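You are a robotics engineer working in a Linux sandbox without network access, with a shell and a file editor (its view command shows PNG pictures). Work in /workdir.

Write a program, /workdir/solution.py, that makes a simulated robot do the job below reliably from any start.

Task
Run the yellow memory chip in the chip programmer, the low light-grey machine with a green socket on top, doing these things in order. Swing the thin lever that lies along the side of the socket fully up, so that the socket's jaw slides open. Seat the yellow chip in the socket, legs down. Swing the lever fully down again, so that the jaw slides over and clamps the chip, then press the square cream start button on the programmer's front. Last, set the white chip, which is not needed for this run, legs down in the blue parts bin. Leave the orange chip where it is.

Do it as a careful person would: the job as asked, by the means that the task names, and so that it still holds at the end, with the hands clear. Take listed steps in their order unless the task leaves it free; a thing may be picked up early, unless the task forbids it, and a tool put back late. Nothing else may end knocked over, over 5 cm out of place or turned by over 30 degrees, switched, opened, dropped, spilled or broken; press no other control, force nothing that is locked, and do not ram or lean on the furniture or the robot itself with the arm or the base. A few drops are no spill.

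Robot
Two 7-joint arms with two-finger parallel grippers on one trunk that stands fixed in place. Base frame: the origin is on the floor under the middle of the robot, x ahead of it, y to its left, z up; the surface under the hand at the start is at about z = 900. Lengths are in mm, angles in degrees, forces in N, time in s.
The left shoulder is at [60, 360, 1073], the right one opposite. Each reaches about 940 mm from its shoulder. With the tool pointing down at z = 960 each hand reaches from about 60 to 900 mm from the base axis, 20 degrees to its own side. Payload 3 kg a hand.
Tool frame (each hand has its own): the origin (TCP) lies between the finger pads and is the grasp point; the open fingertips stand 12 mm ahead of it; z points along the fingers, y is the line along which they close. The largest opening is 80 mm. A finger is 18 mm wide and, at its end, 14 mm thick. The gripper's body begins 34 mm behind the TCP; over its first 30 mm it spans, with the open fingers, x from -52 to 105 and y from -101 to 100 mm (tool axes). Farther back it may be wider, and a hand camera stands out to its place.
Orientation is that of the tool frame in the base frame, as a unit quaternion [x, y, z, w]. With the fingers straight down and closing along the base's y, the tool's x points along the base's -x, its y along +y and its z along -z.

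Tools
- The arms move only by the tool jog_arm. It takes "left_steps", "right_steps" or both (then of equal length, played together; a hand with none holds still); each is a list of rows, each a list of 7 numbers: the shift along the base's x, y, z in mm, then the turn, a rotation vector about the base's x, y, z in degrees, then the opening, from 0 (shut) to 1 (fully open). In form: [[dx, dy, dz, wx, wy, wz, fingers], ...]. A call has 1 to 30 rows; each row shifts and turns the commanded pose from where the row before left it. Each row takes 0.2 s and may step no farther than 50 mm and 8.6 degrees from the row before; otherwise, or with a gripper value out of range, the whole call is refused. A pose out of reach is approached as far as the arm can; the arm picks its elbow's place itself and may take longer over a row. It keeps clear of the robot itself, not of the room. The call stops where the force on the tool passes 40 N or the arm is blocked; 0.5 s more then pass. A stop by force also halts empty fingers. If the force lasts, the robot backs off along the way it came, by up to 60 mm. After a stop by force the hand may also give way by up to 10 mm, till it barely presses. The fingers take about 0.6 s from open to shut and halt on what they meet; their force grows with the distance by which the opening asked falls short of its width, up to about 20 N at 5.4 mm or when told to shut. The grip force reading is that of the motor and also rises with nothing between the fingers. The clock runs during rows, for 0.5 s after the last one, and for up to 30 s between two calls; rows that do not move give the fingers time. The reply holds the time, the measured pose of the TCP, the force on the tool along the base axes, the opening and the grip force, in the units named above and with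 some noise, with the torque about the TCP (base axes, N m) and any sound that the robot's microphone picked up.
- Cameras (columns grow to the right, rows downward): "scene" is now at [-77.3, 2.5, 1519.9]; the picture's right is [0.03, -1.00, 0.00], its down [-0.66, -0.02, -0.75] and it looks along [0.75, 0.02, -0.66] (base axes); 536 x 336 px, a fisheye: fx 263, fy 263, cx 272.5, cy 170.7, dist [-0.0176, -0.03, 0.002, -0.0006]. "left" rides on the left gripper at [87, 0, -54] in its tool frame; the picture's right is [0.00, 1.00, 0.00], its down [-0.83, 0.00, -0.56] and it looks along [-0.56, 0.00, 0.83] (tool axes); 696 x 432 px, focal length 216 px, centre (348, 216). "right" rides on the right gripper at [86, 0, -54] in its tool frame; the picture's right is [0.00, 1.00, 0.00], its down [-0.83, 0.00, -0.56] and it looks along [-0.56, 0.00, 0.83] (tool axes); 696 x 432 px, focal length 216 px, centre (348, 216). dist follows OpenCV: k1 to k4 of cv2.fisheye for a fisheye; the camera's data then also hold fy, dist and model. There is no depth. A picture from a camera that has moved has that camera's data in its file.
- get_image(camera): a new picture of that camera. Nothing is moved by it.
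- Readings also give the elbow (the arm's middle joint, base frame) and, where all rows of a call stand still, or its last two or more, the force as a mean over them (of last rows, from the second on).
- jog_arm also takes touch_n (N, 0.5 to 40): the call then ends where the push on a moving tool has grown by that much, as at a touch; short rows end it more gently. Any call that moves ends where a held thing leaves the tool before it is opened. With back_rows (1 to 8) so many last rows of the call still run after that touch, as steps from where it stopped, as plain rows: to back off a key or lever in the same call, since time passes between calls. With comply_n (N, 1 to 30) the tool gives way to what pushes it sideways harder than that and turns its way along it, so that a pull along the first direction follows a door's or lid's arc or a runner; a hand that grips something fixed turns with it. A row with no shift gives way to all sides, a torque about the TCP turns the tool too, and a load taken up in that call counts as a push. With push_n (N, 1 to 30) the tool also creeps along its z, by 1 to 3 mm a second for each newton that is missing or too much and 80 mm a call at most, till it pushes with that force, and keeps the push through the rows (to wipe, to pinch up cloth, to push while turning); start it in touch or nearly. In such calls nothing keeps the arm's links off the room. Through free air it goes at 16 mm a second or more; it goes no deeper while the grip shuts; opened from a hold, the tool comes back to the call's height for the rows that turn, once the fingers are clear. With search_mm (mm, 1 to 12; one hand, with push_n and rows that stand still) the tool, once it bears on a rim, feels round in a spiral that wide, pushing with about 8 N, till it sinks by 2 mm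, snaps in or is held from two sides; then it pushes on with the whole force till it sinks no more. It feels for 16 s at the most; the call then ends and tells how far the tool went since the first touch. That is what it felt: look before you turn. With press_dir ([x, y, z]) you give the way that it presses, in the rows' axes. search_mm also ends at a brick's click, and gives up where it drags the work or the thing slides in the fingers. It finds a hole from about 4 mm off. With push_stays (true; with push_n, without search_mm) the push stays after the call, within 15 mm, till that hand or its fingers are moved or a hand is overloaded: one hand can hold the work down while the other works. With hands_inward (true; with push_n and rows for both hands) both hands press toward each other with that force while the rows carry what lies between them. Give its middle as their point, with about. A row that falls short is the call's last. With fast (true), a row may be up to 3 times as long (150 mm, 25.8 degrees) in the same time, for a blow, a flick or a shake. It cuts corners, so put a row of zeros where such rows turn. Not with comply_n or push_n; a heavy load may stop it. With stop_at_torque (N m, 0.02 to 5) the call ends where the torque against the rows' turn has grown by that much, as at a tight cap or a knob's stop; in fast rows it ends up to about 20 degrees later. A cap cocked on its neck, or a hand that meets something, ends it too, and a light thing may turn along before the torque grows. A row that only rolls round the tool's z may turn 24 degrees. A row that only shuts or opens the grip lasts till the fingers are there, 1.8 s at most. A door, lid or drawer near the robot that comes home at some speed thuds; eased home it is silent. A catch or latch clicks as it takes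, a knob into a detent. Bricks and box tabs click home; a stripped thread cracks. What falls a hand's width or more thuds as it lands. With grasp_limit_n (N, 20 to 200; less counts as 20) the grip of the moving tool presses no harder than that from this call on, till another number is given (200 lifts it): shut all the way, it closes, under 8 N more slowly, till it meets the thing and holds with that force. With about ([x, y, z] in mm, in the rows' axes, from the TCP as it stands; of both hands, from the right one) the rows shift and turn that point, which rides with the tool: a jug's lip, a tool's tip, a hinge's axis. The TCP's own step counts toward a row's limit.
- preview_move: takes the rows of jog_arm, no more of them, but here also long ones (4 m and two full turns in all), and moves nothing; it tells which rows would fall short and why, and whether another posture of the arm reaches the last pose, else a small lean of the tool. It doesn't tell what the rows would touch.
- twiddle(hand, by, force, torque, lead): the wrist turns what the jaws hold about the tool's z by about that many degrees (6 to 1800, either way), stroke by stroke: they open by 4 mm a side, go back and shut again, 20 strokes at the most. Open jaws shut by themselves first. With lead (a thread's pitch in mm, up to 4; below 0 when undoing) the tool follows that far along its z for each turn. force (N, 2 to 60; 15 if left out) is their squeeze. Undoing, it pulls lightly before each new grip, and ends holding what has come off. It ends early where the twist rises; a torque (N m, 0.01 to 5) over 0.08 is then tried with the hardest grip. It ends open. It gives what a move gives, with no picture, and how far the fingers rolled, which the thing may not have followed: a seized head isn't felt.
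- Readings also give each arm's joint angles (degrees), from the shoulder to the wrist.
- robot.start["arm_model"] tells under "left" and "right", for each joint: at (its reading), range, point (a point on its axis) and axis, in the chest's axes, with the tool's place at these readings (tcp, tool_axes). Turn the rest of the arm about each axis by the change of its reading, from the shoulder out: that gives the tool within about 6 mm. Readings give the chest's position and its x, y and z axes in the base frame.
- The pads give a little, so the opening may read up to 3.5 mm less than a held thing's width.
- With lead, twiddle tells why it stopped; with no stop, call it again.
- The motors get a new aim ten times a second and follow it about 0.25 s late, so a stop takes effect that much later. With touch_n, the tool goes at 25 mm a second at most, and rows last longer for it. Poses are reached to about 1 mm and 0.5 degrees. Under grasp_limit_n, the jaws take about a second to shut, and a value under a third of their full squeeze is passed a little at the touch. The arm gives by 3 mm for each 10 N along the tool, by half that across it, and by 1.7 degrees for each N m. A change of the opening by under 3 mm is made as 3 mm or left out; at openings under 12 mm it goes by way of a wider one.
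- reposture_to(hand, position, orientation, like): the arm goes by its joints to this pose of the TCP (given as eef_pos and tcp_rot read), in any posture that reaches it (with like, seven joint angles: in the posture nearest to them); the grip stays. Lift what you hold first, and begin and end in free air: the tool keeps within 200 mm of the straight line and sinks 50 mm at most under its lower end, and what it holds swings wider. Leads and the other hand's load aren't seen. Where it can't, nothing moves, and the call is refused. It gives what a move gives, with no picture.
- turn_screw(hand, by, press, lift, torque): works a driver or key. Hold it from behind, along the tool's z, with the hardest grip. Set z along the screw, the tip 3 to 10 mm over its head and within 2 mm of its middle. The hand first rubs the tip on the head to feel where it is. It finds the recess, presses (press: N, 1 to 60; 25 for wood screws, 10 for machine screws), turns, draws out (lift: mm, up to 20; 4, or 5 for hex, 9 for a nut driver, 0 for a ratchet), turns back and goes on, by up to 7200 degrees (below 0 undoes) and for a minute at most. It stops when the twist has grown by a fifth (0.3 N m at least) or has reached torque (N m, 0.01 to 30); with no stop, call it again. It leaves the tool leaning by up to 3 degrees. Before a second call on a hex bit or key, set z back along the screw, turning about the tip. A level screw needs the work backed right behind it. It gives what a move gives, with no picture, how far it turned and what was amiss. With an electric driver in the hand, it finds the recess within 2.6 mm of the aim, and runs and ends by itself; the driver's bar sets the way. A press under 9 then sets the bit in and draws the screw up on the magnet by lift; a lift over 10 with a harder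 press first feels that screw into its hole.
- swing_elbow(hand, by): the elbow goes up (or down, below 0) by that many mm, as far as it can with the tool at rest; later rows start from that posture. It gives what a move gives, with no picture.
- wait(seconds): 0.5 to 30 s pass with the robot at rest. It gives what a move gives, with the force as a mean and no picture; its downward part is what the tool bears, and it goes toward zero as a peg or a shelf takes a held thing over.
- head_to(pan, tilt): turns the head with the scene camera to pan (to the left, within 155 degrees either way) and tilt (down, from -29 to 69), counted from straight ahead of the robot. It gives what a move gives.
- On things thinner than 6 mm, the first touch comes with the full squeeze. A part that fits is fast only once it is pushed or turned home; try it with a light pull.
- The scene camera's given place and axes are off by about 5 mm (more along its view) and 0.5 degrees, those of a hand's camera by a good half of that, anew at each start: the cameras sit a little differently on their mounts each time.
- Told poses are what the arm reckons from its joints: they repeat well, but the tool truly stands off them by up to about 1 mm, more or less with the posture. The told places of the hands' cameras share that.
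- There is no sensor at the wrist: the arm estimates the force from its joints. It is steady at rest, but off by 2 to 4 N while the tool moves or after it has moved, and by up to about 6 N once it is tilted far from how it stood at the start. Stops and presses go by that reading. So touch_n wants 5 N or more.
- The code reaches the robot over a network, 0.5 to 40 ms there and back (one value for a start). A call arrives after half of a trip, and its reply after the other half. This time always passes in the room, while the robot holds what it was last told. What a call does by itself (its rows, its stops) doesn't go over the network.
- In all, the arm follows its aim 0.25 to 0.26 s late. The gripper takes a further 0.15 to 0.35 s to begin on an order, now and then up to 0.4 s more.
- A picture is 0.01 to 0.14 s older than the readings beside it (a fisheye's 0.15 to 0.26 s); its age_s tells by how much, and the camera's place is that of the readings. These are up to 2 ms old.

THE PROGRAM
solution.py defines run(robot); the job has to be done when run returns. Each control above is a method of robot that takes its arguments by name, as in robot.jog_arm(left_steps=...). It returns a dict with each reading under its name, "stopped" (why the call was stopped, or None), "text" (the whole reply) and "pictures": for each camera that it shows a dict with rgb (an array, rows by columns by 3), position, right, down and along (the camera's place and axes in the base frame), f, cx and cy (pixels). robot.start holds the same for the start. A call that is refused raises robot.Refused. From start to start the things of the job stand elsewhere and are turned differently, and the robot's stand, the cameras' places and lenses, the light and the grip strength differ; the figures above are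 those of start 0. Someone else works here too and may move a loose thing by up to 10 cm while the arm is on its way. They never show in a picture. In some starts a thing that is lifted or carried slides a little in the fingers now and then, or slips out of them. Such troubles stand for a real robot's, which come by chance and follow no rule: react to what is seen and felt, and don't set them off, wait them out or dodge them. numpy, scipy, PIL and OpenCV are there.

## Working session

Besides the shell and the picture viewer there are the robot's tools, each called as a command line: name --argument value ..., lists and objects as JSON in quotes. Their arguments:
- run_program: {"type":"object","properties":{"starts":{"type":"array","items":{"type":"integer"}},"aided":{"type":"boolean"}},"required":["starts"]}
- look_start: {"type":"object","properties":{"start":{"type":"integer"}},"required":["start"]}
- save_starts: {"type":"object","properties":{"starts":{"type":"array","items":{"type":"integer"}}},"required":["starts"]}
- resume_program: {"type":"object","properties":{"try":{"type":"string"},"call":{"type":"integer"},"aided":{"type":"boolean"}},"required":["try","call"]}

Start 0 reads:
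time: 0.0
left_eef_pos: [519.2, -29.1, 1174.4]
left_tcp_rot: [-0.001, 1.0, 0.0, 0.0]
left_ft_force: [0.0, 0.0, 0.0]
left_torque: [0.0, 0.0, 0.0]
left_grip_width: 80.0
left_gripper_force: 0.0
left_joint angles: [38.5, 7.2, 1.9, 94.2, -0.3, 78.6, 40.5]
left_elbow: [153.1, 281.9, 1375.8]
right_eef_pos: [422.5, -509.6, 1188.2]
right_tcp_rot: [0.0, 1.0, 0.0, 0.0]
right_ft_force: [0.0, 0.0, 0.0]
right_torque: [0.0, 0.0, 0.0]
right_grip_width: 80.0
right_gripper_force: 0.1
right_joint angles: [-19.0, -30.4, -2.7, 131.3, -1.4, 79.0, -21.1]
right_elbow: [-25.1, -335.0, 1387.1]
chest position: [0.0, -0.0, 1073.1]
chest axes: [[1.0, 0.0004, 0.0], [-0.0004, 1.0, 0.0], [0.0, 0.0, 1.0]]
head pan, tilt: [1.7, 41.4]
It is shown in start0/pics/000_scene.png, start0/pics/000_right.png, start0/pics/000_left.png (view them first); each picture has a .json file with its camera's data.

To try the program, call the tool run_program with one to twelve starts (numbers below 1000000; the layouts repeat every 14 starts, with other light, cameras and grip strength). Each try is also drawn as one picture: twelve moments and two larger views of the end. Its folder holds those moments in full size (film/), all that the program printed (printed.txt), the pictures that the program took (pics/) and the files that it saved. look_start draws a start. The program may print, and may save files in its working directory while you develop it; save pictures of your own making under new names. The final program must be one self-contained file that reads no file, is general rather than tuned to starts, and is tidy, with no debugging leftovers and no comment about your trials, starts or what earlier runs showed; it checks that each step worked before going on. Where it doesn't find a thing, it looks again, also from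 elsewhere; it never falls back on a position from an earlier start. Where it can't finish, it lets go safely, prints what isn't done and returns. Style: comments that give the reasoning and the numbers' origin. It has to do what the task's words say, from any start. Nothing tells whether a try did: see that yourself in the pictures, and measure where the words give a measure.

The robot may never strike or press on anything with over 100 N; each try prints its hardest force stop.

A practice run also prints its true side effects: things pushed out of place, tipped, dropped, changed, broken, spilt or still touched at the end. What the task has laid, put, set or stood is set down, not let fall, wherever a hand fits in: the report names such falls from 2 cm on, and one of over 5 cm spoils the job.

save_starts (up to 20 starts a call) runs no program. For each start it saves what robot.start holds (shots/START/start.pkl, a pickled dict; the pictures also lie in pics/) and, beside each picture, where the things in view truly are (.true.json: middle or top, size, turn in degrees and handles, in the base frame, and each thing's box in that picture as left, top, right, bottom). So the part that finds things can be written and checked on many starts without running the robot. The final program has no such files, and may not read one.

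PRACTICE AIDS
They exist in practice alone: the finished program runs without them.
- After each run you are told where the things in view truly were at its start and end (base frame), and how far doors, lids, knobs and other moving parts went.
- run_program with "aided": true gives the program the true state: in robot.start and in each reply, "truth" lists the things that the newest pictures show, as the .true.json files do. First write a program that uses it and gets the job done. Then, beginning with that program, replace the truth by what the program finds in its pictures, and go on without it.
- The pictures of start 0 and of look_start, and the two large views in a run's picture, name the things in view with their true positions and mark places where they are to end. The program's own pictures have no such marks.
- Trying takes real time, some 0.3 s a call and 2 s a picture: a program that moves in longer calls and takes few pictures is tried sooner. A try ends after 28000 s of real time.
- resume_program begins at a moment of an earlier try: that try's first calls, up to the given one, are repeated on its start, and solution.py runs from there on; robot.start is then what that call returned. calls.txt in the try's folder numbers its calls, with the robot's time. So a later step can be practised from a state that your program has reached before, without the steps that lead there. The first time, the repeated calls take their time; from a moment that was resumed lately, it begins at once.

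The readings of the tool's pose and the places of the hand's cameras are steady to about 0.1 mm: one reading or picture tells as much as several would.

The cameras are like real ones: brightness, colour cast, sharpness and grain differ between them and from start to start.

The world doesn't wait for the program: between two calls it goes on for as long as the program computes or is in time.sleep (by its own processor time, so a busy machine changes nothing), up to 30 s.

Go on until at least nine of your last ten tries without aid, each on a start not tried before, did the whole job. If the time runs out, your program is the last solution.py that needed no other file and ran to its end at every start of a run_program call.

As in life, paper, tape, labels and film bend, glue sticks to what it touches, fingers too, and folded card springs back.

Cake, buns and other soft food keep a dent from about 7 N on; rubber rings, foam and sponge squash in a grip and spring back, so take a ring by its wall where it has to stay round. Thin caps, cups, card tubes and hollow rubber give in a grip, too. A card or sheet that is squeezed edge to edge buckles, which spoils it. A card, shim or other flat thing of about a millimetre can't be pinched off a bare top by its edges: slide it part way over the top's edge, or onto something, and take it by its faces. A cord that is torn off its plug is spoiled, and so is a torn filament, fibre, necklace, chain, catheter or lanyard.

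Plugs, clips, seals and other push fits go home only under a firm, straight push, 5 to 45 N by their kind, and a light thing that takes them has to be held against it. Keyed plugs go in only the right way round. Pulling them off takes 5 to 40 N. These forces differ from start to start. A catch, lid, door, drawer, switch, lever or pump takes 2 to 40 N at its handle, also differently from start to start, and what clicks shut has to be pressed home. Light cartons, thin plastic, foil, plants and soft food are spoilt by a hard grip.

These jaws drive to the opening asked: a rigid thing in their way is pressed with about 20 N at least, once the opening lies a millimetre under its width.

```bash
cd /workdir; ls -laR . | head -50; cat start0/pics/*.json; nproc; free -g; python3 -c "import cv2, numpy, scipy; print(cv2.__version__, numpy.__version__, scipy.__version__)"
```

```text
.:
total 16
drwxr-xr-x  4 agent agent 4096 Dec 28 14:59 .
drwxr-xr-x 22 root  root  4096 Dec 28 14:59 ..
drwxr-xr-x  2 agent agent 4096 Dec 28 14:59 pics
drwxr-xr-x  3 agent agent 4096 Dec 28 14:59 start0

./pics:
total 8
drwxr-xr-x 2 agent agent 4096 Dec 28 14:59 .
drwxr-xr-x 4 agent agent 4096 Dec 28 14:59 ..

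./start0:
total 12
drwxr-xr-x 3 agent agent 4096 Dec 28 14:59 .
drwxr-xr-x 4 agent agent 4096 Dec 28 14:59 ..
drwxr-xr-x 2 agent agent 4096 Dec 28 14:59 pics

./start0/pics:
total 1196
drwxr-xr-x 2 agent agent   4096 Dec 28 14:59 .
drwxr-xr-x 3 agent agent   4096 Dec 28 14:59 ..
-rw-r--r-- 1 agent agent    194 Jan  1  1970 000_left.json
-rw-r--r-- 1 agent agent 447893 Jan  1  1970 000_left.png
-rw-r--r-- 1 agent agent    191 Jan  1  1970 000_right.json
-rw-r--r-- 1 agent agent 457031 Jan  1  1970 000_right.png
-rw-r--r-- 1 agent agent    267 Jan  1  1970 000_scene.json
-rw-r--r-- 1 agent agent 292253 Jan  1  1970 000_scene.png
{"position": [432.8, -29.2, 1227.7], "right": [0.0007, 1.0, 0.0001], "down": [0.8274, -0.0006, 0.5616], "along": [0.5616, -0.0003, -0.8274], "f": 216.0, "cx": 348.0, "cy": 216.0, "age_s": 0.028}{"position": [337.6, -509.8, 1241.9], "right": [0.0015, 1.0, 0.001], "down": [0.8277, -0.0017, 0.5612], "along": [0.5612, -0.0, -0.8277], "f": 216.0, "cx": 348.0, "cy": 216.0, "age_s": 0.035}{"position": [-77.3, 2.5, 1519.9], "right": [0.0299, -0.9996, 0.0], "down": [-0.661, -0.0198, -0.7501], "along": [0.7498, 0.0224, -0.6613], "f": 263.0, "cx": 272.5, "cy": 170.7, "fy": 263.0, "dist": [-0.0176, -0.03, 0.002, -0.0006], "model": "fisheye", "age_s": 0.22}2
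               total        used        free      shared  buff/cache   available
Mem:               3           0           3           0           0           3
Swap:              0           0           0
4.12.0 2.3.5 1.16.1
```

View /workdir/start0/pics/000_scene.png

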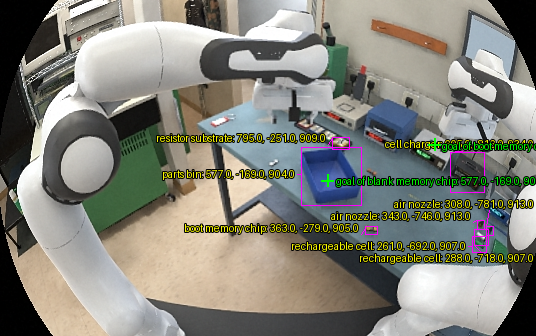

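View /workdir/start0/pics/000_left.png

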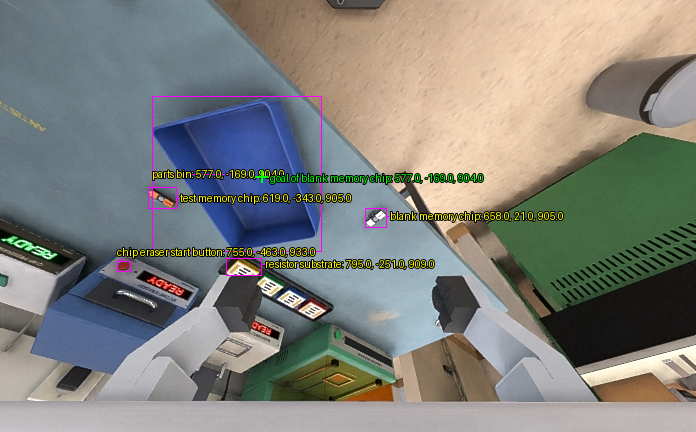

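View /workdir/start0/pics/000_right.png

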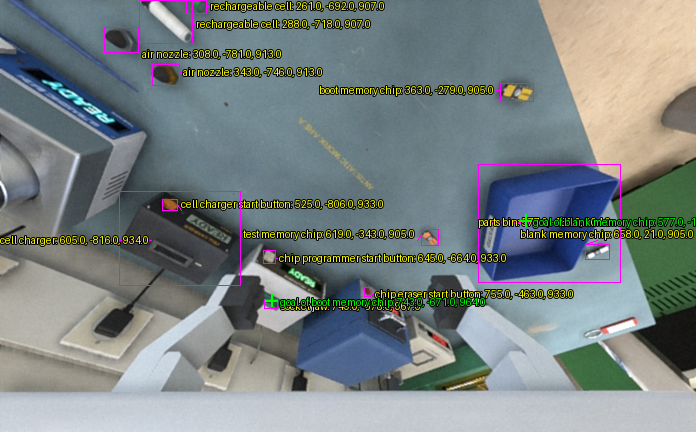

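save_starts --starts '[0,1,2,3,4,5,6,7,8,9,10,11,12,13]'

```text
shots/0: start.pkl, pics/000_scene.true.json, pics/000_right.true.json, pics/000_left.true.json
shots/1: start.pkl, pics/000_scene.true.json, pics/000_right.true.json, pics/000_left.true.json
shots/2: start.pkl, pics/000_scene.true.json, pics/000_right.true.json, pics/000_left.true.json
shots/3: start.pkl, pics/000_scene.true.json, pics/000_right.true.json, pics/000_left.true.json
shots/4: start.pkl, pics/000_scene.true.json, pics/000_right.true.json, pics/000_left.true.json
shots/5: start.pkl, pics/000_scene.true.json, pics/000_right.true.json, pics/000_left.true.json
shots/6: start.pkl, pics/000_scene.true.json, pics/000_right.true.json, pics/000_left.true.json
shots/7: start.pkl, pics/000_scene.true.json, pics/000_right.true.json, pics/000_left.true.json
shots/8: start.pkl, pics/000_scene.true.json, pics/000_right.true.json, pics/000_left.true.json
shots/9: start.pkl, pics/000_scene.true.json, pics/000_right.true.json, pics/000_left.true.json
shots/10: start.pkl, pics/000_scene.true.json, pics/000_right.true.json, pics/000_left.true.json
shots/11: start.pkl, pics/000_scene.true.json, pics/000_right.true.json, pics/000_left.true.json
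shots/12: start.pkl, pics/000_scene.true.json, pics/000_right.true.json, pics/000_left.true.json
shots/13: start.pkl, pics/000_scene.true.json, pics/000_right.true.json, pics/000_left.true.json
```

```bash
cd /workdir; ls shots/0 shots/0/pics; cat shots/0/pics/000_right.true.json; echo; python3 -c "
import pickle
d=pickle.load(open('shots/0/start.pkl','rb'))
for k,v in d.items():
    if k=='pictures':
        for c,p in v.items(): print(c,{a:(b if a!='rgb' else b.shape) for a,b in p.items()})
    else: print(k,':',v)
"
```

```text
shots/0:
pics
start.pkl

shots/0/pics:
000_left.json
000_left.png
000_left.true.json
000_right.json
000_right.png
000_right.true.json
000_scene.json
000_scene.png
000_scene.true.json
{"time_s": 0.0, "things": [{"name": "boot memory chip", "centre": [363.0, -279.0, 905.0], "size": [37.0, 16.0, 9.0], "yaw": -100.0, "tilt": 0, "foot_top_z": [900.0, 909.0], "box": [500, 83, 533, 101]}, {"name": "chip socket", "top": [743.0, -671.0, 964.0], "size": [38.0, 20.0], "yaw": -135.0}, {"name": "chip programmer start button", "centre": [645.0, -664.0, 933.0], "handles": [[643.0, -662.0, 933.0]], "moves": "slides", "axis": [0.71, -0.71, 0.0], "now": -0.0, "shut_open": [0.0, 3.0], "box": [263, 250, 275, 263]}, {"name": "blank memory chip", "centre": [658.0, 21.0, 905.0], "size": [37.0, 16.0, 9.0], "yaw": -45.0, "tilt": 0, "foot_top_z": [900.0, 909.0], "box": [585, 244, 609, 259]}, {"name": "parts bin", "top": [577.0, -169.0, 904.0], "size": [170.0, 120.0], "yaw": 12.0, "box": [478, 164, 620, 282]}, {"name": "rechargeable cell", "centre": [261.0, -692.0, 907.0], "size": [49.0, 14.0, 14.0], "yaw": -135.0, "tilt": 11, "foot_top_z": [899.0, 916.0], "box": [186, 0, 206, 13]}, {"name": "air nozzle", "centre": [343.0, -746.0, 913.0], "size": [21.0, 24.0, 26.0], "yaw":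 -135.0, "tilt": 0, "foot_top_z": [900.0, 926.0], "box": [152, 64, 179, 85]}, {"name": "rechargeable cell", "centre": [288.0, -718.0, 907.0], "size": [49.0, 14.0, 14.0], "yaw": -135.0, "tilt": 11, "foot_top_z": [899.0, 916.0], "box": [139, 0, 192, 43]}, {"name": "test memory chip", "centre": [619.0, -343.0, 905.0], "size": [37.0, 16.0, 9.0], "yaw": -135.0, "tilt": 0, "foot_top_z": [900.0, 909.0], "box": [421, 229, 438, 245]}, {"name": "cell charger start button", "centre": [525.0, -806.0, 933.0], "handles": [[522.0, -803.0, 933.0]], "moves": "slides", "axis": [0.71, -0.71, 0.0], "now": -0.0, "shut_open": [0.0, 3.0], "box": [162, 199, 177, 210]}, {"name": "air nozzle", "centre": [308.0, -781.0, 913.0], "size": [21.0, 24.0, 26.0], "yaw": -135.0, "tilt": 0, "foot_top_z": [900.0, 926.0], "box": [104, 27, 138, 52]}, {"name": "chip eraser start button", "centre": [755.0, -463.0, 933.0], "handles": [[752.0, -460.0, 933.0]], "moves": "slides", "axis": [0.71, -0.71, 0.0], "now": -0.0, "shut_open": [0.0, 3.0], "box": [364, 287, 371, 296]}, {"name": "socket jaw", "centre": [749.0, -678.0, 967.0], "moves": "slides", "axis": [-0.71, 0.71, 0.0], "now": 4.3, "shut_open": [0.0, 4.0], "box": [264, 299, 277, 308]}, {"name": "cell charger", "centre": [605.0, -816.0, 934.0], "size": [120.0, 150.0, 69.0], "yaw": -45.0, "tilt": 0, "foot_top_z": [900.0, 969.0], "box": [119, 191, 240, 285]}, {"name": "resistor substrate", "centre": [795.0, -251.0, 909.0], "size": [51.0, 51.0, 11.0], "yaw": -135.0, "tilt": 0, "foot_top_z": [904.0, 915.0]}]}
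stopped : None
text : time: 0.0
left_eef_pos: [519.2, -29.1, 1174.4]
left_tcp_rot: [-0.001, 1.0, 0.0, 0.0]
left_ft_force: [0.0, 0.0, 0.0]
left_torque: [0.0, 0.0, 0.0]
left_grip_width: 80.0
left_gripper_force: 0.0
left_joint angles: [38.5, 7.2, 1.9, 94.2, -0.3, 78.6, 40.5]
left_elbow: [153.1, 281.9, 1375.8]
right_eef_pos: [422.5, -509.6, 1188.2]
right_tcp_rot: [0.0, 1.0, 0.0, 0.0]
right_ft_force: [0.0, 0.0, 0.0]
right_torque: [0.0, 0.0, 0.0]
right_grip_width: 80.0
right_gripper_force: 0.1
right_joint angles: [-19.0, -30.4, -2.7, 131.3, -1.4, 79.0, -21.1]
right_elbow: [-25.1, -335.0, 1387.1]
chest position: [0.0, -0.0, 1073.1]
chest axes: [[1.0, 0.0004, 0.0], [-0.0004, 1.0, 0.0], [0.0, 0.0, 1.0]]
head pan, tilt: [1.7, 41.4]
time : 0.0
left_eef_pos : [519.2, -29.1, 1174.4]
left_tcp_rot : [-0.001, 1.0, 0.0, 0.0]
left_ft_force : [0.0, 0.0, 0.0]
left_torque : [0.0, 0.0, 0.0]
left_grip_width : 80.0
left_gripper_force : 0.0
left_joint angles : [38.5, 7.2, 1.9, 94.2, -0.3, 78.6, 40.5]
left_elbow : [153.1, 281.9, 1375.8]
right_eef_pos : [422.5, -509.6, 1188.2]
right_tcp_rot : [0.0, 1.0, 0.0, 0.0]
right_ft_force : [0.0, 0.0, 0.0]
right_torque : [0.0, 0.0, 0.0]
right_grip_width : 80.0
right_gripper_force : 0.1
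right_joint angles : [-19.0, -30.4, -2.7, 131.3, -1.4, 79.0, -21.1]
right_elbow : [-25.1, -335.0, 1387.1]
chest position : [0.0, -0.0, 1073.1]
chest axes : [[1.0, 0.0004, 0.0], [-0.0004, 1.0, 0.0], [0.0, 0.0, 1.0]]
head pan, tilt : [1.7, 41.4]
scene {'position': array([ -77.3,    2.5, 1519.9]), 'right': array([ 0.0299, -0.9996,  0.    ]), 'down': array([-0.661 , -0.0198, -0.7501]), 'along': array([ 0.7498,  0.0224, -0.6613]), 'f': 263.0, 'cx': 272.5, 'cy': 170.7, 'fy': 263.0, 'dist': array([-0.0176, -0.03  ,  0.002 , -0.0006]), 'model': 'fisheye', 'age_s': 0.22, 'rgb': (336, 536, 3)}
right {'position': array([ 337.6, -509.8, 1241.9]), 'right': array([0.0015, 1.    , 0.001 ]), 'down': array([ 0.8277, -0.0017,  0.5612]), 'along': array([ 0.5612, -0.    , -0.8277]), 'f': 216.0, 'cx': 348.0, 'cy': 216.0, 'age_s': 0.035, 'rgb': (432, 696, 3)}
left {'position': array([ 432.8,  -29.2, 1227.7]), 'right': array([7.e-04, 1.e+00, 1.e-04]), 'down': array([ 8.274e-01, -6.000e-04,  5.616e-01]), 'along': array([ 5.616e-01, -3.000e-04, -8.274e-01]), 'f': 216.0, 'cx': 348.0, 'cy': 216.0, 'age_s': 0.028, 'rgb': (432, 696, 3)}
arm_model : {'left': {'at': [38.5, 7.17, 1.93, 94.21, -0.25, 78.59, 40.52], 'range': [[-164.0, 164.0], [-99.0, 99.0], [-164.0, 164.0], [6.0, 174.0], [-164.0, 164.0], [-33.0, 179.0], [-209.0, 119.0]], 'point': [[60.0, 360.0, 0.0], [60.0, 360.0, 0.0], [90.9, 335.4, 313.5], [153.2, 282.3, 303.2], [452.2, 27.7, 308.4], [452.2, 27.7, 308.4], [519.2, -29.4, 201.4]], 'axis': [[0.0, 0.0, -1.0], [0.6225, 0.7826, 0.0], [-0.0977, 0.0777, -0.9922], [0.6483, 0.7613, -0.0042], [-0.7459, 0.6362, 0.1972], [0.649, 0.7608, 0.0001], [-0.0005, 0.0003, 1.0]], 'slides': [False, False, False, False, False, False, False], 'tcp': [519.2, -29.4, 101.4], 'tool_axes': [[-1.0, -0.0009, -0.0005],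 [-0.0009, 1.0, -0.0003], [0.0005, -0.0003, -1.0]]}, 'right': {'at': [-19.03, -30.41, -2.74, 131.34, -1.39, 79.04, -21.12], 'range': [[-164.0, 164.0], [-99.0, 99.0], [-164.0, 164.0], [6.0, 174.0], [-164.0, 164.0], [-33.0, 179.0], [-209.0, 119.0]], 'point': [[60.0, -360.0, 0.0], [60.0, -360.0, 0.0], [-91.2, -307.9, 272.5], [-25.3, -334.8, 314.2], [340.3, -478.2, 322.2], [340.3, -478.2, 322.2], [422.4, -509.8, 215.2]], 'axis': [[0.0, 0.0, 1.0], [0.326, 0.9454, 0.0], [-0.4785, 0.165, 0.8625], [0.3646, 0.9308, 0.0242], [0.9158, -0.3538, -0.1902], [0.3604, 0.9328, 0.0003], [0.0001, 0.0003, -1.0]], 'slides': [False, False, False, False, False, False, False], 'tcp': [422.4, -509.8, 115.2], 'tool_axes': [[-1.0, 0.0001, -0.0001], [0.0001, 1.0, 0.0003], [0.0001, 0.0003, -1.0]]}}
```

```bash
cd /workdir; cat > summ.py <<'E'
import json,pickle,glob,sys
for s in range(14):
    d=pickle.load(open(f'shots/{s}/start.pkl','rb'))
    print('== start',s,'L',d['left_eef_pos'],'R',d['right_eef_pos'],d['head pan, tilt'], d['left_tcp_rot'], d['right_tcp_rot'])
    th={}
    for c in ('scene','left','right'):
        for t in json.load(open(f'shots/{s}/pics/000_{c}.true.json'))['things']:
            th.setdefault(t['name'],t)
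    for n,t in sorted(th.items()):
        if any(k in n for k in ('chip','socket','bin','lever')):
            print('   ',n,{k:v for k,v in t.items() if k not in('name','box')})
    print('    others:',[n for n in th if not any(k in n for k in ('chip','socket','bin','lever'))])
E
python3 summ.py
```

```text
== start 0 L [519.2, -29.1, 1174.4] R [422.5, -509.6, 1188.2] [1.7, 41.4] [-0.001, 1.0, 0.0, 0.0] [0.0, 1.0, 0.0, 0.0]
    blank memory chip {'centre': [658.0, 21.0, 905.0], 'size': [37.0, 16.0, 9.0], 'yaw': -45.0, 'tilt': 0, 'foot_top_z': [900.0, 909.0]}
    boot memory chip {'centre': [363.0, -279.0, 905.0], 'size': [37.0, 16.0, 9.0], 'yaw': -100.0, 'tilt': 0, 'foot_top_z': [900.0, 909.0]}
    chip eraser start button {'centre': [755.0, -463.0, 933.0], 'handles': [[752.0, -460.0, 933.0]], 'moves': 'slides', 'axis': [0.71, -0.71, 0.0], 'now': -0.0, 'shut_open': [0.0, 3.0]}
    chip programmer start button {'centre': [645.0, -664.0, 933.0], 'handles': [[643.0, -662.0, 933.0]], 'moves': 'slides', 'axis': [0.71, -0.71, 0.0], 'now': -0.0, 'shut_open': [0.0, 3.0]}
    chip socket {'top': [743.0, -671.0, 964.0], 'size': [38.0, 20.0], 'yaw': -135.0}
    parts bin {'top': [577.0, -169.0, 904.0], 'size': [170.0, 120.0], 'yaw': 12.0}
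    socket jaw {'centre': [749.0, -678.0, 967.0], 'moves': 'slides', 'axis': [-0.71, 0.71, 0.0], 'now': 4.3, 'shut_open': [0.0, 4.0]}
    test memory chip {'centre': [619.0, -343.0, 905.0], 'size': [37.0, 16.0, 9.0], 'yaw': -135.0, 'tilt': 0, 'foot_top_z': [900.0, 909.0]}
    others: ['rechargeable cell', 'air nozzle', 'cell charger start button', 'cell charger', 'resistor substrate']
== start 1 L [475.9, -92.4, 1186.4] R [374.7, -402.9, 1216.2] [-8.9, 39.9] [0.0, 1.0, 0.0, -0.001] [0.0, 1.0, 0.0, 0.0]
    blank memory chip {'centre': [638.0, 20.0, 905.0], 'size': [37.0, 16.0, 9.0], 'yaw': -55.0, 'tilt': 0, 'foot_top_z': [900.0, 909.0]}
    boot memory chip {'centre': [354.0, -283.0, 905.0], 'size': [37.0, 16.0, 9.0], 'yaw': -135.0, 'tilt': 0, 'foot_top_z': [900.0, 909.0]}
    chip programmer start button {'centre': [645.0, -664.0, 933.0], 'handles': [[643.0, -662.0, 933.0]], 'moves': 'slides', 'axis': [0.71, -0.71, 0.0], 'now': -0.0, 'shut_open': [0.0, 3.0]}
    chip socket {'top': [743.0, -671.0, 964.0], 'size': [38.0, 20.0], 'yaw': -135.0}
    parts bin {'top': [593.0, -176.0, 904.0], 'size': [170.0, 120.0], 'yaw': 32.0}
    socket lever {'centre': [696.0, -682.0, 972.0], 'handles': [[690.0, -677.0, 973.0]], 'moves': 'turns', 'axis': [-0.71, -0.71, 0.0], 'pivot': [714.0, -700.0, 970.0], 'now': 85.0, 'shut_open': [0.0, 85.0]}
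    test memory chip {'centre': [619.0, -343.0, 905.0], 'size': [37.0, 16.0, 9.0], 'yaw': -135.0, 'tilt': 0, 'foot_top_z': [900.0, 909.0]}
    others: ['rechargeable cell']
== start 2 L [334.8, -33.0, 1146.5] R [192.3, -758.6, 1176.5] [-21.6, 24.1] [-0.001, 1.0, 0.0, 0.0] [0.0, 1.0, 0.0, 0.0]
    blank memory chip {'centre': [665.0, 33.0, 905.0], 'size': [37.0, 16.0, 9.0], 'yaw': -124.0, 'tilt': 0, 'foot_top_z': [900.0, 909.0]}
    boot memory chip {'centre': [340.0, -277.0, 905.0], 'size': [37.0, 16.0, 9.0], 'yaw': -18.0, 'tilt': 0, 'foot_top_z': [900.0, 909.0]}
    chip programmer start button {'centre': [645.0, -664.0, 933.0], 'handles': [[643.0, -662.0, 933.0]], 'moves': 'slides', 'axis': [0.71, -0.71, 0.0], 'now': -0.0, 'shut_open': [0.0, 3.0]}
    chip socket {'top': [743.0, -671.0, 964.0], 'size': [38.0, 20.0], 'yaw': -135.0}
    parts bin {'top': [523.0, -173.0, 904.0], 'size': [170.0, 120.0], 'yaw': 166.0}
    socket lever {'centre': [696.0, -682.0, 972.0], 'handles': [[690.0, -677.0, 973.0]], 'moves': 'turns', 'axis': [-0.71, -0.71, 0.0], 'pivot': [714.0, -700.0, 970.0], 'now': 85.0, 'shut_open': [0.0, 85.0]}
    others: ['circuit board', 'rechargeable cell', 'air nozzle', 'ultrasonic bath start button', 'flux brush', 'sponge', 'bath cup', 'ultrasonic bath']
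== start 3 L [477.1, -86.5, 1208.6] R [192.4, -758.4, 1156.0] [-24.1, 28.5] [0.0, 1.0, 0.001, -0.001] [0.0, 1.0, 0.0, 0.0]
    blank memory chip {'centre': [658.0, 21.0, 905.0], 'size': [37.0, 16.0, 9.0], 'yaw': -45.0, 'tilt': 0, 'foot_top_z': [900.0, 909.0]}
    boot memory chip {'centre': [354.0, -283.0, 905.0], 'size': [37.0, 16.0, 9.0], 'yaw': -135.0, 'tilt': 0, 'foot_top_z': [900.0, 909.0]}
    chip programmer start button {'centre': [645.0, -665.0, 933.0], 'handles': [[642.0, -662.0, 933.0]], 'moves': 'slides', 'axis': [0.71, -0.71, 0.0], 'now': -0.0, 'shut_open': [0.0, 3.0]}
    chip socket {'top': [742.0, -672.0, 964.0], 'size': [38.0, 20.0], 'yaw': -135.0}
    parts bin {'top': [617.0, -164.0, 904.0], 'size': [170.0, 120.0], 'yaw': -126.0}
    socket lever {'centre': [695.0, -682.0, 972.0], 'handles': [[690.0, -678.0, 973.0]], 'moves': 'turns', 'axis': [-0.71, -0.71, 0.0], 'pivot': [713.0, -701.0, 970.0], 'now': 85.0, 'shut_open': [0.0, 85.0]}
    others: ['circuit board', 'rechargeable cell', 'air nozzle', 'ultrasonic bath start button', 'flux brush', 'sponge', 'bath cup', 'ultrasonic bath']
== start 4 L [480.1, -70.5, 1211.6] R [192.2, -758.4, 1163.5] [-10.0, 58.0] [0.0, 1.0, 0.0, 0.0] [0.0, 1.0, 0.0, 0.0]
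    blank memory chip {'centre': [651.0, 37.0, 905.0], 'size': [37.0, 16.0, 9.0], 'yaw': 8.0, 'tilt': 0, 'foot_top_z': [900.0, 909.0]}
    boot memory chip {'centre': [354.0, -283.0, 905.0], 'size': [37.0, 16.0, 9.0], 'yaw': -135.0, 'tilt': 0, 'foot_top_z': [900.0, 909.0]}
    chip programmer start button {'centre': [645.0, -665.0, 933.0], 'handles': [[642.0, -662.0, 933.0]], 'moves': 'slides', 'axis': [0.71, -0.71, 0.0], 'now': -0.0, 'shut_open': [0.0, 3.0]}
    chip socket {'top': [742.0, -672.0, 964.0], 'size': [38.0, 20.0], 'yaw': -135.0}
    parts bin {'top': [595.0, -139.0, 904.0], 'size': [170.0, 120.0], 'yaw': -88.0}
    socket lever {'centre': [695.0, -682.0, 972.0], 'handles': [[690.0, -678.0, 973.0]], 'moves': 'turns', 'axis': [-0.71, -0.71, 0.0], 'pivot': [713.0, -701.0, 970.0], 'now': 85.0, 'shut_open': [0.0, 85.0]}
    others: ['circuit board', 'rechargeable cell', 'air nozzle', 'ultrasonic bath start button', 'flux brush', 'sponge', 'bath cup', 'ultrasonic bath']
== start 5 L [483.2, -48.4, 1220.5] R [192.9, -758.5, 1190.6] [-8.2, 20.1] [-0.001, 1.0, 0.0, 0.0] [0.0, 1.0, 0.0, 0.0]
    blank memory chip {'centre': [648.0, 28.0, 905.0], 'size': [37.0, 16.0, 9.0], 'yaw': -1.0, 'tilt': 0, 'foot_top_z': [900.0, 909.0]}
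    boot memory chip {'centre': [354.0, -283.0, 905.0], 'size': [37.0, 16.0, 9.0], 'yaw': -135.0, 'tilt': 0, 'foot_top_z': [900.0, 909.0]}
    chip programmer start button {'centre': [645.0, -664.0, 933.0], 'handles': [[643.0, -662.0, 933.0]], 'moves': 'slides', 'axis': [0.71, -0.71, 0.0], 'now': -0.0, 'shut_open': [0.0, 3.0]}
    chip socket {'top': [743.0, -671.0, 964.0], 'size': [38.0, 20.0], 'yaw': -135.0}
    parts bin {'top': [590.0, -109.0, 904.0], 'size': [170.0, 120.0], 'yaw': 154.0}
    socket lever {'centre': [696.0, -682.0, 972.0], 'handles': [[690.0, -677.0, 973.0]], 'moves': 'turns', 'axis': [-0.71, -0.71, 0.0], 'pivot': [714.0, -700.0, 970.0], 'now': 85.0, 'shut_open': [0.0, 85.0]}
    others: ['circuit board', 'rechargeable cell', 'air nozzle', 'ultrasonic bath start button', 'flux brush', 'bath cup', 'sponge', 'ultrasonic bath']
== start 6 L [483.6, -37.3, 1233.2] R [393.7, -476.0, 1198.5] [-7.2, 57.6] [0.0, 1.0, 0.0, 0.0] [-0.002, 1.0, 0.0, 0.001]
    blank memory chip {'centre': [671.0, 31.0, 905.0], 'size': [37.0, 16.0, 9.0], 'yaw': 147.0, 'tilt': 0, 'foot_top_z': [900.0, 909.0]}
    boot memory chip {'centre': [354.0, -288.0, 905.0], 'size': [37.0, 16.0, 9.0], 'yaw': 96.0, 'tilt': 0, 'foot_top_z': [900.0, 909.0]}
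    chip eraser start button {'centre': [755.0, -463.0, 933.0], 'handles': [[752.0, -460.0, 933.0]], 'moves': 'slides', 'axis': [0.71, -0.71, 0.0], 'now': -0.0, 'shut_open': [0.0, 3.0]}
    chip programmer start button {'centre': [645.0, -664.0, 933.0], 'handles': [[643.0, -662.0, 933.0]], 'moves': 'slides', 'axis': [0.71, -0.71, 0.0], 'now': -0.0, 'shut_open': [0.0, 3.0]}
    chip socket {'top': [743.0, -671.0, 964.0], 'size': [38.0, 20.0], 'yaw': -135.0}
    parts bin {'top': [619.0, -123.0, 904.0], 'size': [170.0, 120.0], 'yaw': -149.0}
    socket lever {'centre': [696.0, -682.0, 972.0], 'handles': [[690.0, -677.0, 973.0]], 'moves': 'turns', 'axis': [-0.71, -0.71, 0.0], 'pivot': [714.0, -700.0, 970.0], 'now': 85.0, 'shut_open': [0.0, 85.0]}
    test memory chip {'centre': [619.0, -343.0, 905.0], 'size': [37.0, 16.0, 9.0], 'yaw': -135.0, 'tilt': 0, 'foot_top_z': [900.0, 909.0]}
    others: ['rechargeable cell', 'air nozzle', 'cell charger start button']
== start 7 L [478.0, -83.7, 1194.3] R [192.0, -758.3, 1212.9] [-16.2, 57.3] [0.0, 1.0, 0.0, 0.0] [0.001, 1.0, 0.0, 0.0]
    blank memory chip {'centre': [652.0, 6.0, 905.0], 'size': [37.0, 16.0, 9.0], 'yaw': 11.0, 'tilt': 0, 'foot_top_z': [900.0, 909.0]}
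    boot memory chip {'centre': [354.0, -283.0, 905.0], 'size': [37.0, 16.0, 9.0], 'yaw': -135.0, 'tilt': 0, 'foot_top_z': [900.0, 909.0]}
    chip programmer start button {'centre': [645.0, -665.0, 933.0], 'handles': [[642.0, -662.0, 933.0]], 'moves': 'slides', 'axis': [0.71, -0.71, 0.0], 'now': -0.0, 'shut_open': [0.0, 3.0]}
    chip socket {'top': [742.0, -672.0, 964.0], 'size': [38.0, 20.0], 'yaw': -135.0}
    parts bin {'top': [517.0, -227.0, 904.0], 'size': [170.0, 120.0], 'yaw': -82.0}
    socket lever {'centre': [695.0, -682.0, 972.0], 'handles': [[690.0, -678.0, 973.0]], 'moves': 'turns', 'axis': [-0.71, -0.71, 0.0], 'pivot': [713.0, -701.0, 970.0], 'now': 85.0, 'shut_open': [0.0, 85.0]}
    others: ['circuit board', 'rechargeable cell', 'air nozzle', 'ultrasonic bath start button', 'flux brush', 'bath cup', 'sponge', 'ultrasonic bath']
== start 8 L [484.7, -14.5, 1146.7] R [378.7, -534.8, 1212.6] [1.6, 32.1] [0.0, 1.0, 0.0, 0.0] [0.0, 1.0, -0.001, 0.001]
    blank memory chip {'centre': [682.0, 21.0, 905.0], 'size': [37.0, 16.0, 9.0], 'yaw': 2.0, 'tilt': 0, 'foot_top_z': [900.0, 909.0]}
    boot memory chip {'centre': [354.0, -283.0, 905.0], 'size': [37.0, 16.0, 9.0], 'yaw': -135.0, 'tilt': 0, 'foot_top_z': [900.0, 909.0]}
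    chip programmer start button {'centre': [645.0, -664.0, 933.0], 'handles': [[643.0, -662.0, 933.0]], 'moves': 'slides', 'axis': [0.71, -0.71, 0.0], 'now': -0.0, 'shut_open': [0.0, 3.0]}
    chip socket {'top': [743.0, -671.0, 964.0], 'size': [38.0, 20.0], 'yaw': -135.0}
    parts bin {'top': [637.0, -126.0, 904.0], 'size': [170.0, 120.0], 'yaw': -137.0}
    socket lever {'centre': [696.0, -682.0, 972.0], 'handles': [[690.0, -677.0, 973.0]], 'moves': 'turns', 'axis': [-0.71, -0.71, 0.0], 'pivot': [714.0, -700.0, 970.0], 'now': 85.0, 'shut_open': [0.0, 85.0]}
    test memory chip {'centre': [619.0, -343.0, 905.0], 'size': [37.0, 16.0, 9.0], 'yaw': -135.0, 'tilt': 0, 'foot_top_z': [900.0, 909.0]}
    others: ['rechargeable cell', 'air nozzle', 'cell charger start button', 'circuit board']
== start 9 L [518.9, -15.9, 1166.8] R [192.8, -758.3, 1202.6] [-18.5, 26.7] [-0.001, 1.0, 0.0, 0.0] [0.0, 1.0, 0.0, 0.0]
    blank memory chip {'centre': [682.0, 19.0, 905.0], 'size': [37.0, 16.0, 9.0], 'yaw': -116.0, 'tilt': 0, 'foot_top_z': [900.0, 909.0]}
    boot memory chip {'centre': [368.0, -270.0, 905.0], 'size': [37.0, 16.0, 9.0], 'yaw': 75.0, 'tilt': 0, 'foot_top_z': [900.0, 909.0]}
    chip programmer start button {'centre': [645.0, -664.0, 933.0], 'handles': [[643.0, -662.0, 933.0]], 'moves': 'slides', 'axis': [0.71, -0.71, 0.0], 'now': -0.0, 'shut_open': [0.0, 3.0]}
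    chip socket {'top': [743.0, -671.0, 964.0], 'size': [38.0, 20.0], 'yaw': -135.0}
    parts bin {'top': [540.0, -204.0, 904.0], 'size': [170.0, 120.0], 'yaw': -27.0}
    socket lever {'centre': [696.0, -682.0, 972.0], 'handles': [[690.0, -677.0, 973.0]], 'moves': 'turns', 'axis': [-0.71, -0.71, 0.0], 'pivot': [714.0, -700.0, 970.0], 'now': 85.0, 'shut_open': [0.0, 85.0]}
    others: ['circuit board', 'rechargeable cell', 'air nozzle', 'ultrasonic bath start button', 'flux brush', 'bath cup', 'sponge', 'ultrasonic bath']
== start 10 L [507.0, -88.2, 1183.1] R [399.7, -545.4, 1216.8] [-18.4, 54.4] [0.0, 1.0, 0.0, 0.0] [-0.001, 1.0, 0.0, 0.0]
    blank memory chip {'centre': [622.0, -14.0, 905.0], 'size': [37.0, 16.0, 9.0], 'yaw': -45.0, 'tilt': 0, 'foot_top_z': [900.0, 909.0]}
    boot memory chip {'centre': [311.0, -298.0, 905.0], 'size': [37.0, 16.0, 9.0], 'yaw': 79.0, 'tilt': 0, 'foot_top_z': [900.0, 909.0]}
    chip eraser start button {'centre': [719.0, -498.0, 933.0], 'handles': [[717.0, -496.0, 933.0]], 'moves': 'slides', 'axis': [0.71, -0.71, 0.0], 'now': -0.0, 'shut_open': [0.0, 3.0]}
    chip programmer start button {'centre': [610.0, -700.0, 933.0], 'handles': [[607.0, -697.0, 933.0]], 'moves': 'slides', 'axis': [0.71, -0.71, 0.0], 'now': -0.0, 'shut_open': [0.0, 3.0]}
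    chip socket {'top': [707.0, -707.0, 964.0], 'size': [38.0, 20.0], 'yaw': -135.0}
    parts bin {'top': [514.0, -272.0, 904.0], 'size': [170.0, 120.0], 'yaw': 41.0}
    socket jaw {'centre': [714.0, -713.0, 967.0], 'moves': 'slides', 'axis': [-0.71, 0.71, 0.0], 'now': 4.3, 'shut_open': [0.0, 4.0]}
    test memory chip {'centre': [584.0, -378.0, 905.0], 'size': [37.0, 16.0, 9.0], 'yaw': -135.0, 'tilt': 0, 'foot_top_z': [900.0, 909.0]}
    others: ['air nozzle', 'rechargeable cell', 'cell charger start button', 'resistor substrate', 'black work tray']
== start 11 L [559.5, -15.0, 1231.3] R [394.0, -418.0, 1202.2] [-32.4, 43.5] [0.0, 1.0, 0.0, 0.0] [0.002, 1.0, 0.002, 0.0]
    blank memory chip {'centre': [622.0, -14.0, 905.0], 'size': [37.0, 16.0, 9.0], 'yaw': -45.0, 'tilt': 0, 'foot_top_z': [900.0, 909.0]}
    boot memory chip {'centre': [313.0, -296.0, 905.0], 'size': [37.0, 16.0, 9.0], 'yaw': -140.0, 'tilt': 0, 'foot_top_z': [900.0, 909.0]}
    chip eraser start button {'centre': [719.0, -498.0, 933.0], 'handles': [[717.0, -496.0, 933.0]], 'moves': 'slides', 'axis': [0.71, -0.71, 0.0], 'now': -0.0, 'shut_open': [0.0, 3.0]}
    chip programmer start button {'centre': [610.0, -700.0, 933.0], 'handles': [[607.0, -697.0, 933.0]], 'moves': 'slides', 'axis': [0.71, -0.71, 0.0], 'now': -0.0, 'shut_open': [0.0, 3.0]}
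    chip socket {'top': [707.0, -707.0, 964.0], 'size': [38.0, 20.0], 'yaw': -135.0}
    parts bin {'top': [463.0, -314.0, 904.0], 'size': [170.0, 120.0], 'yaw': 56.0}
    socket lever {'centre': [660.0, -717.0, 972.0], 'handles': [[655.0, -713.0, 973.0]], 'moves': 'turns', 'axis': [-0.71, -0.71, 0.0], 'pivot': [678.0, -736.0, 970.0], 'now': 85.0, 'shut_open': [0.0, 85.0]}
    test memory chip {'centre': [584.0, -378.0, 905.0], 'size': [37.0, 16.0, 9.0], 'yaw': -135.0, 'tilt': 0, 'foot_top_z': [900.0, 909.0]}
    others: []
== start 12 L [559.0, -22.2, 1235.6] R [192.7, -758.3, 1190.0] [-39.0, 26.0] [0.0, 1.0, 0.0, 0.0] [0.0, 1.0, 0.0, 0.0]
    blank memory chip {'centre': [643.0, 24.0, 905.0], 'size': [37.0, 16.0, 9.0], 'yaw': 143.0, 'tilt': 0, 'foot_top_z': [900.0, 909.0]}
    boot memory chip {'centre': [329.0, -282.0, 905.0], 'size': [37.0, 16.0, 9.0], 'yaw': -52.0, 'tilt': 0, 'foot_top_z': [900.0, 909.0]}
    chip programmer start button {'centre': [645.0, -664.0, 933.0], 'handles': [[643.0, -662.0, 933.0]], 'moves': 'slides', 'axis': [0.71, -0.71, 0.0], 'now': -0.0, 'shut_open': [0.0, 3.0]}
    chip socket {'top': [743.0, -671.0, 964.0], 'size': [38.0, 20.0], 'yaw': -135.0}
    parts bin {'top': [481.0, -219.0, 904.0], 'size': [170.0, 120.0], 'yaw': 120.0}
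    socket lever {'centre': [696.0, -682.0, 972.0], 'handles': [[690.0, -677.0, 973.0]], 'moves': 'turns', 'axis': [-0.71, -0.71, 0.0], 'pivot': [714.0, -700.0, 970.0], 'now': 85.0, 'shut_open': [0.0, 85.0]}
    others: ['circuit board', 'rechargeable cell', 'air nozzle', 'ultrasonic bath start button', 'flux brush', 'bath cup', 'sponge', 'ultrasonic bath']
== start 13 L [485.1, -18.5, 1207.7] R [192.0, -758.2, 1172.0] [-27.3, 25.2] [-0.001, 1.0, 0.0, 0.0] [-0.001, 1.0, 0.0, -0.001]
    blank memory chip {'centre': [662.0, 10.0, 905.0], 'size': [37.0, 16.0, 9.0], 'yaw': -177.0, 'tilt': 0, 'foot_top_z': [900.0, 909.0]}
    boot memory chip {'centre': [354.0, -283.0, 905.0], 'size': [37.0, 16.0, 9.0], 'yaw': -135.0, 'tilt': 0, 'foot_top_z': [900.0, 909.0]}
    chip programmer start button {'centre': [645.0, -664.0, 933.0], 'handles': [[643.0, -662.0, 933.0]], 'moves': 'slides', 'axis': [0.71, -0.71, 0.0], 'now': -0.0, 'shut_open': [0.0, 3.0]}
    chip socket {'top': [743.0, -671.0, 964.0], 'size': [38.0, 20.0], 'yaw': -135.0}
    parts bin {'top': [557.0, -174.0, 904.0], 'size': [170.0, 120.0], 'yaw': -146.0}
    socket lever {'centre': [696.0, -682.0, 972.0], 'handles': [[690.0, -677.0, 973.0]], 'moves': 'turns', 'axis': [-0.71, -0.71, 0.0], 'pivot': [714.0, -700.0, 970.0], 'now': 85.0, 'shut_open': [0.0, 85.0]}
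    others: ['circuit board', 'rechargeable cell', 'air nozzle', 'ultrasonic bath start button', 'flux brush', 'sponge', 'bath cup', 'ultrasonic bath']
```

```bash
cd /workdir; cat > mont.py <<'E'
import pickle,numpy as np,cv2
for part,ss in enumerate((range(0,6),range(6,14))):
    ims=[]
    for s in ss:
        d=pickle.load(open(f'shots/{s}/start.pkl','rb'))
        im=d['pictures']['scene']['rgb'].copy()
        im=cv2.resize(im,(804,504),interpolation=cv2.INTER_CUBIC)
        cv2.putText(im,str(s),(10,30),0,1,(255,255,0),2)
        ims.append(im)
    rows=[np.hstack(ims[i:i+2]) for i in range(0,len(ims),2)]
    cv2.imwrite(f'pics/m{part}.png',np.vstack(rows)[:,:,::-1])
E
python3 mont.py
```

```text
(no output)
```

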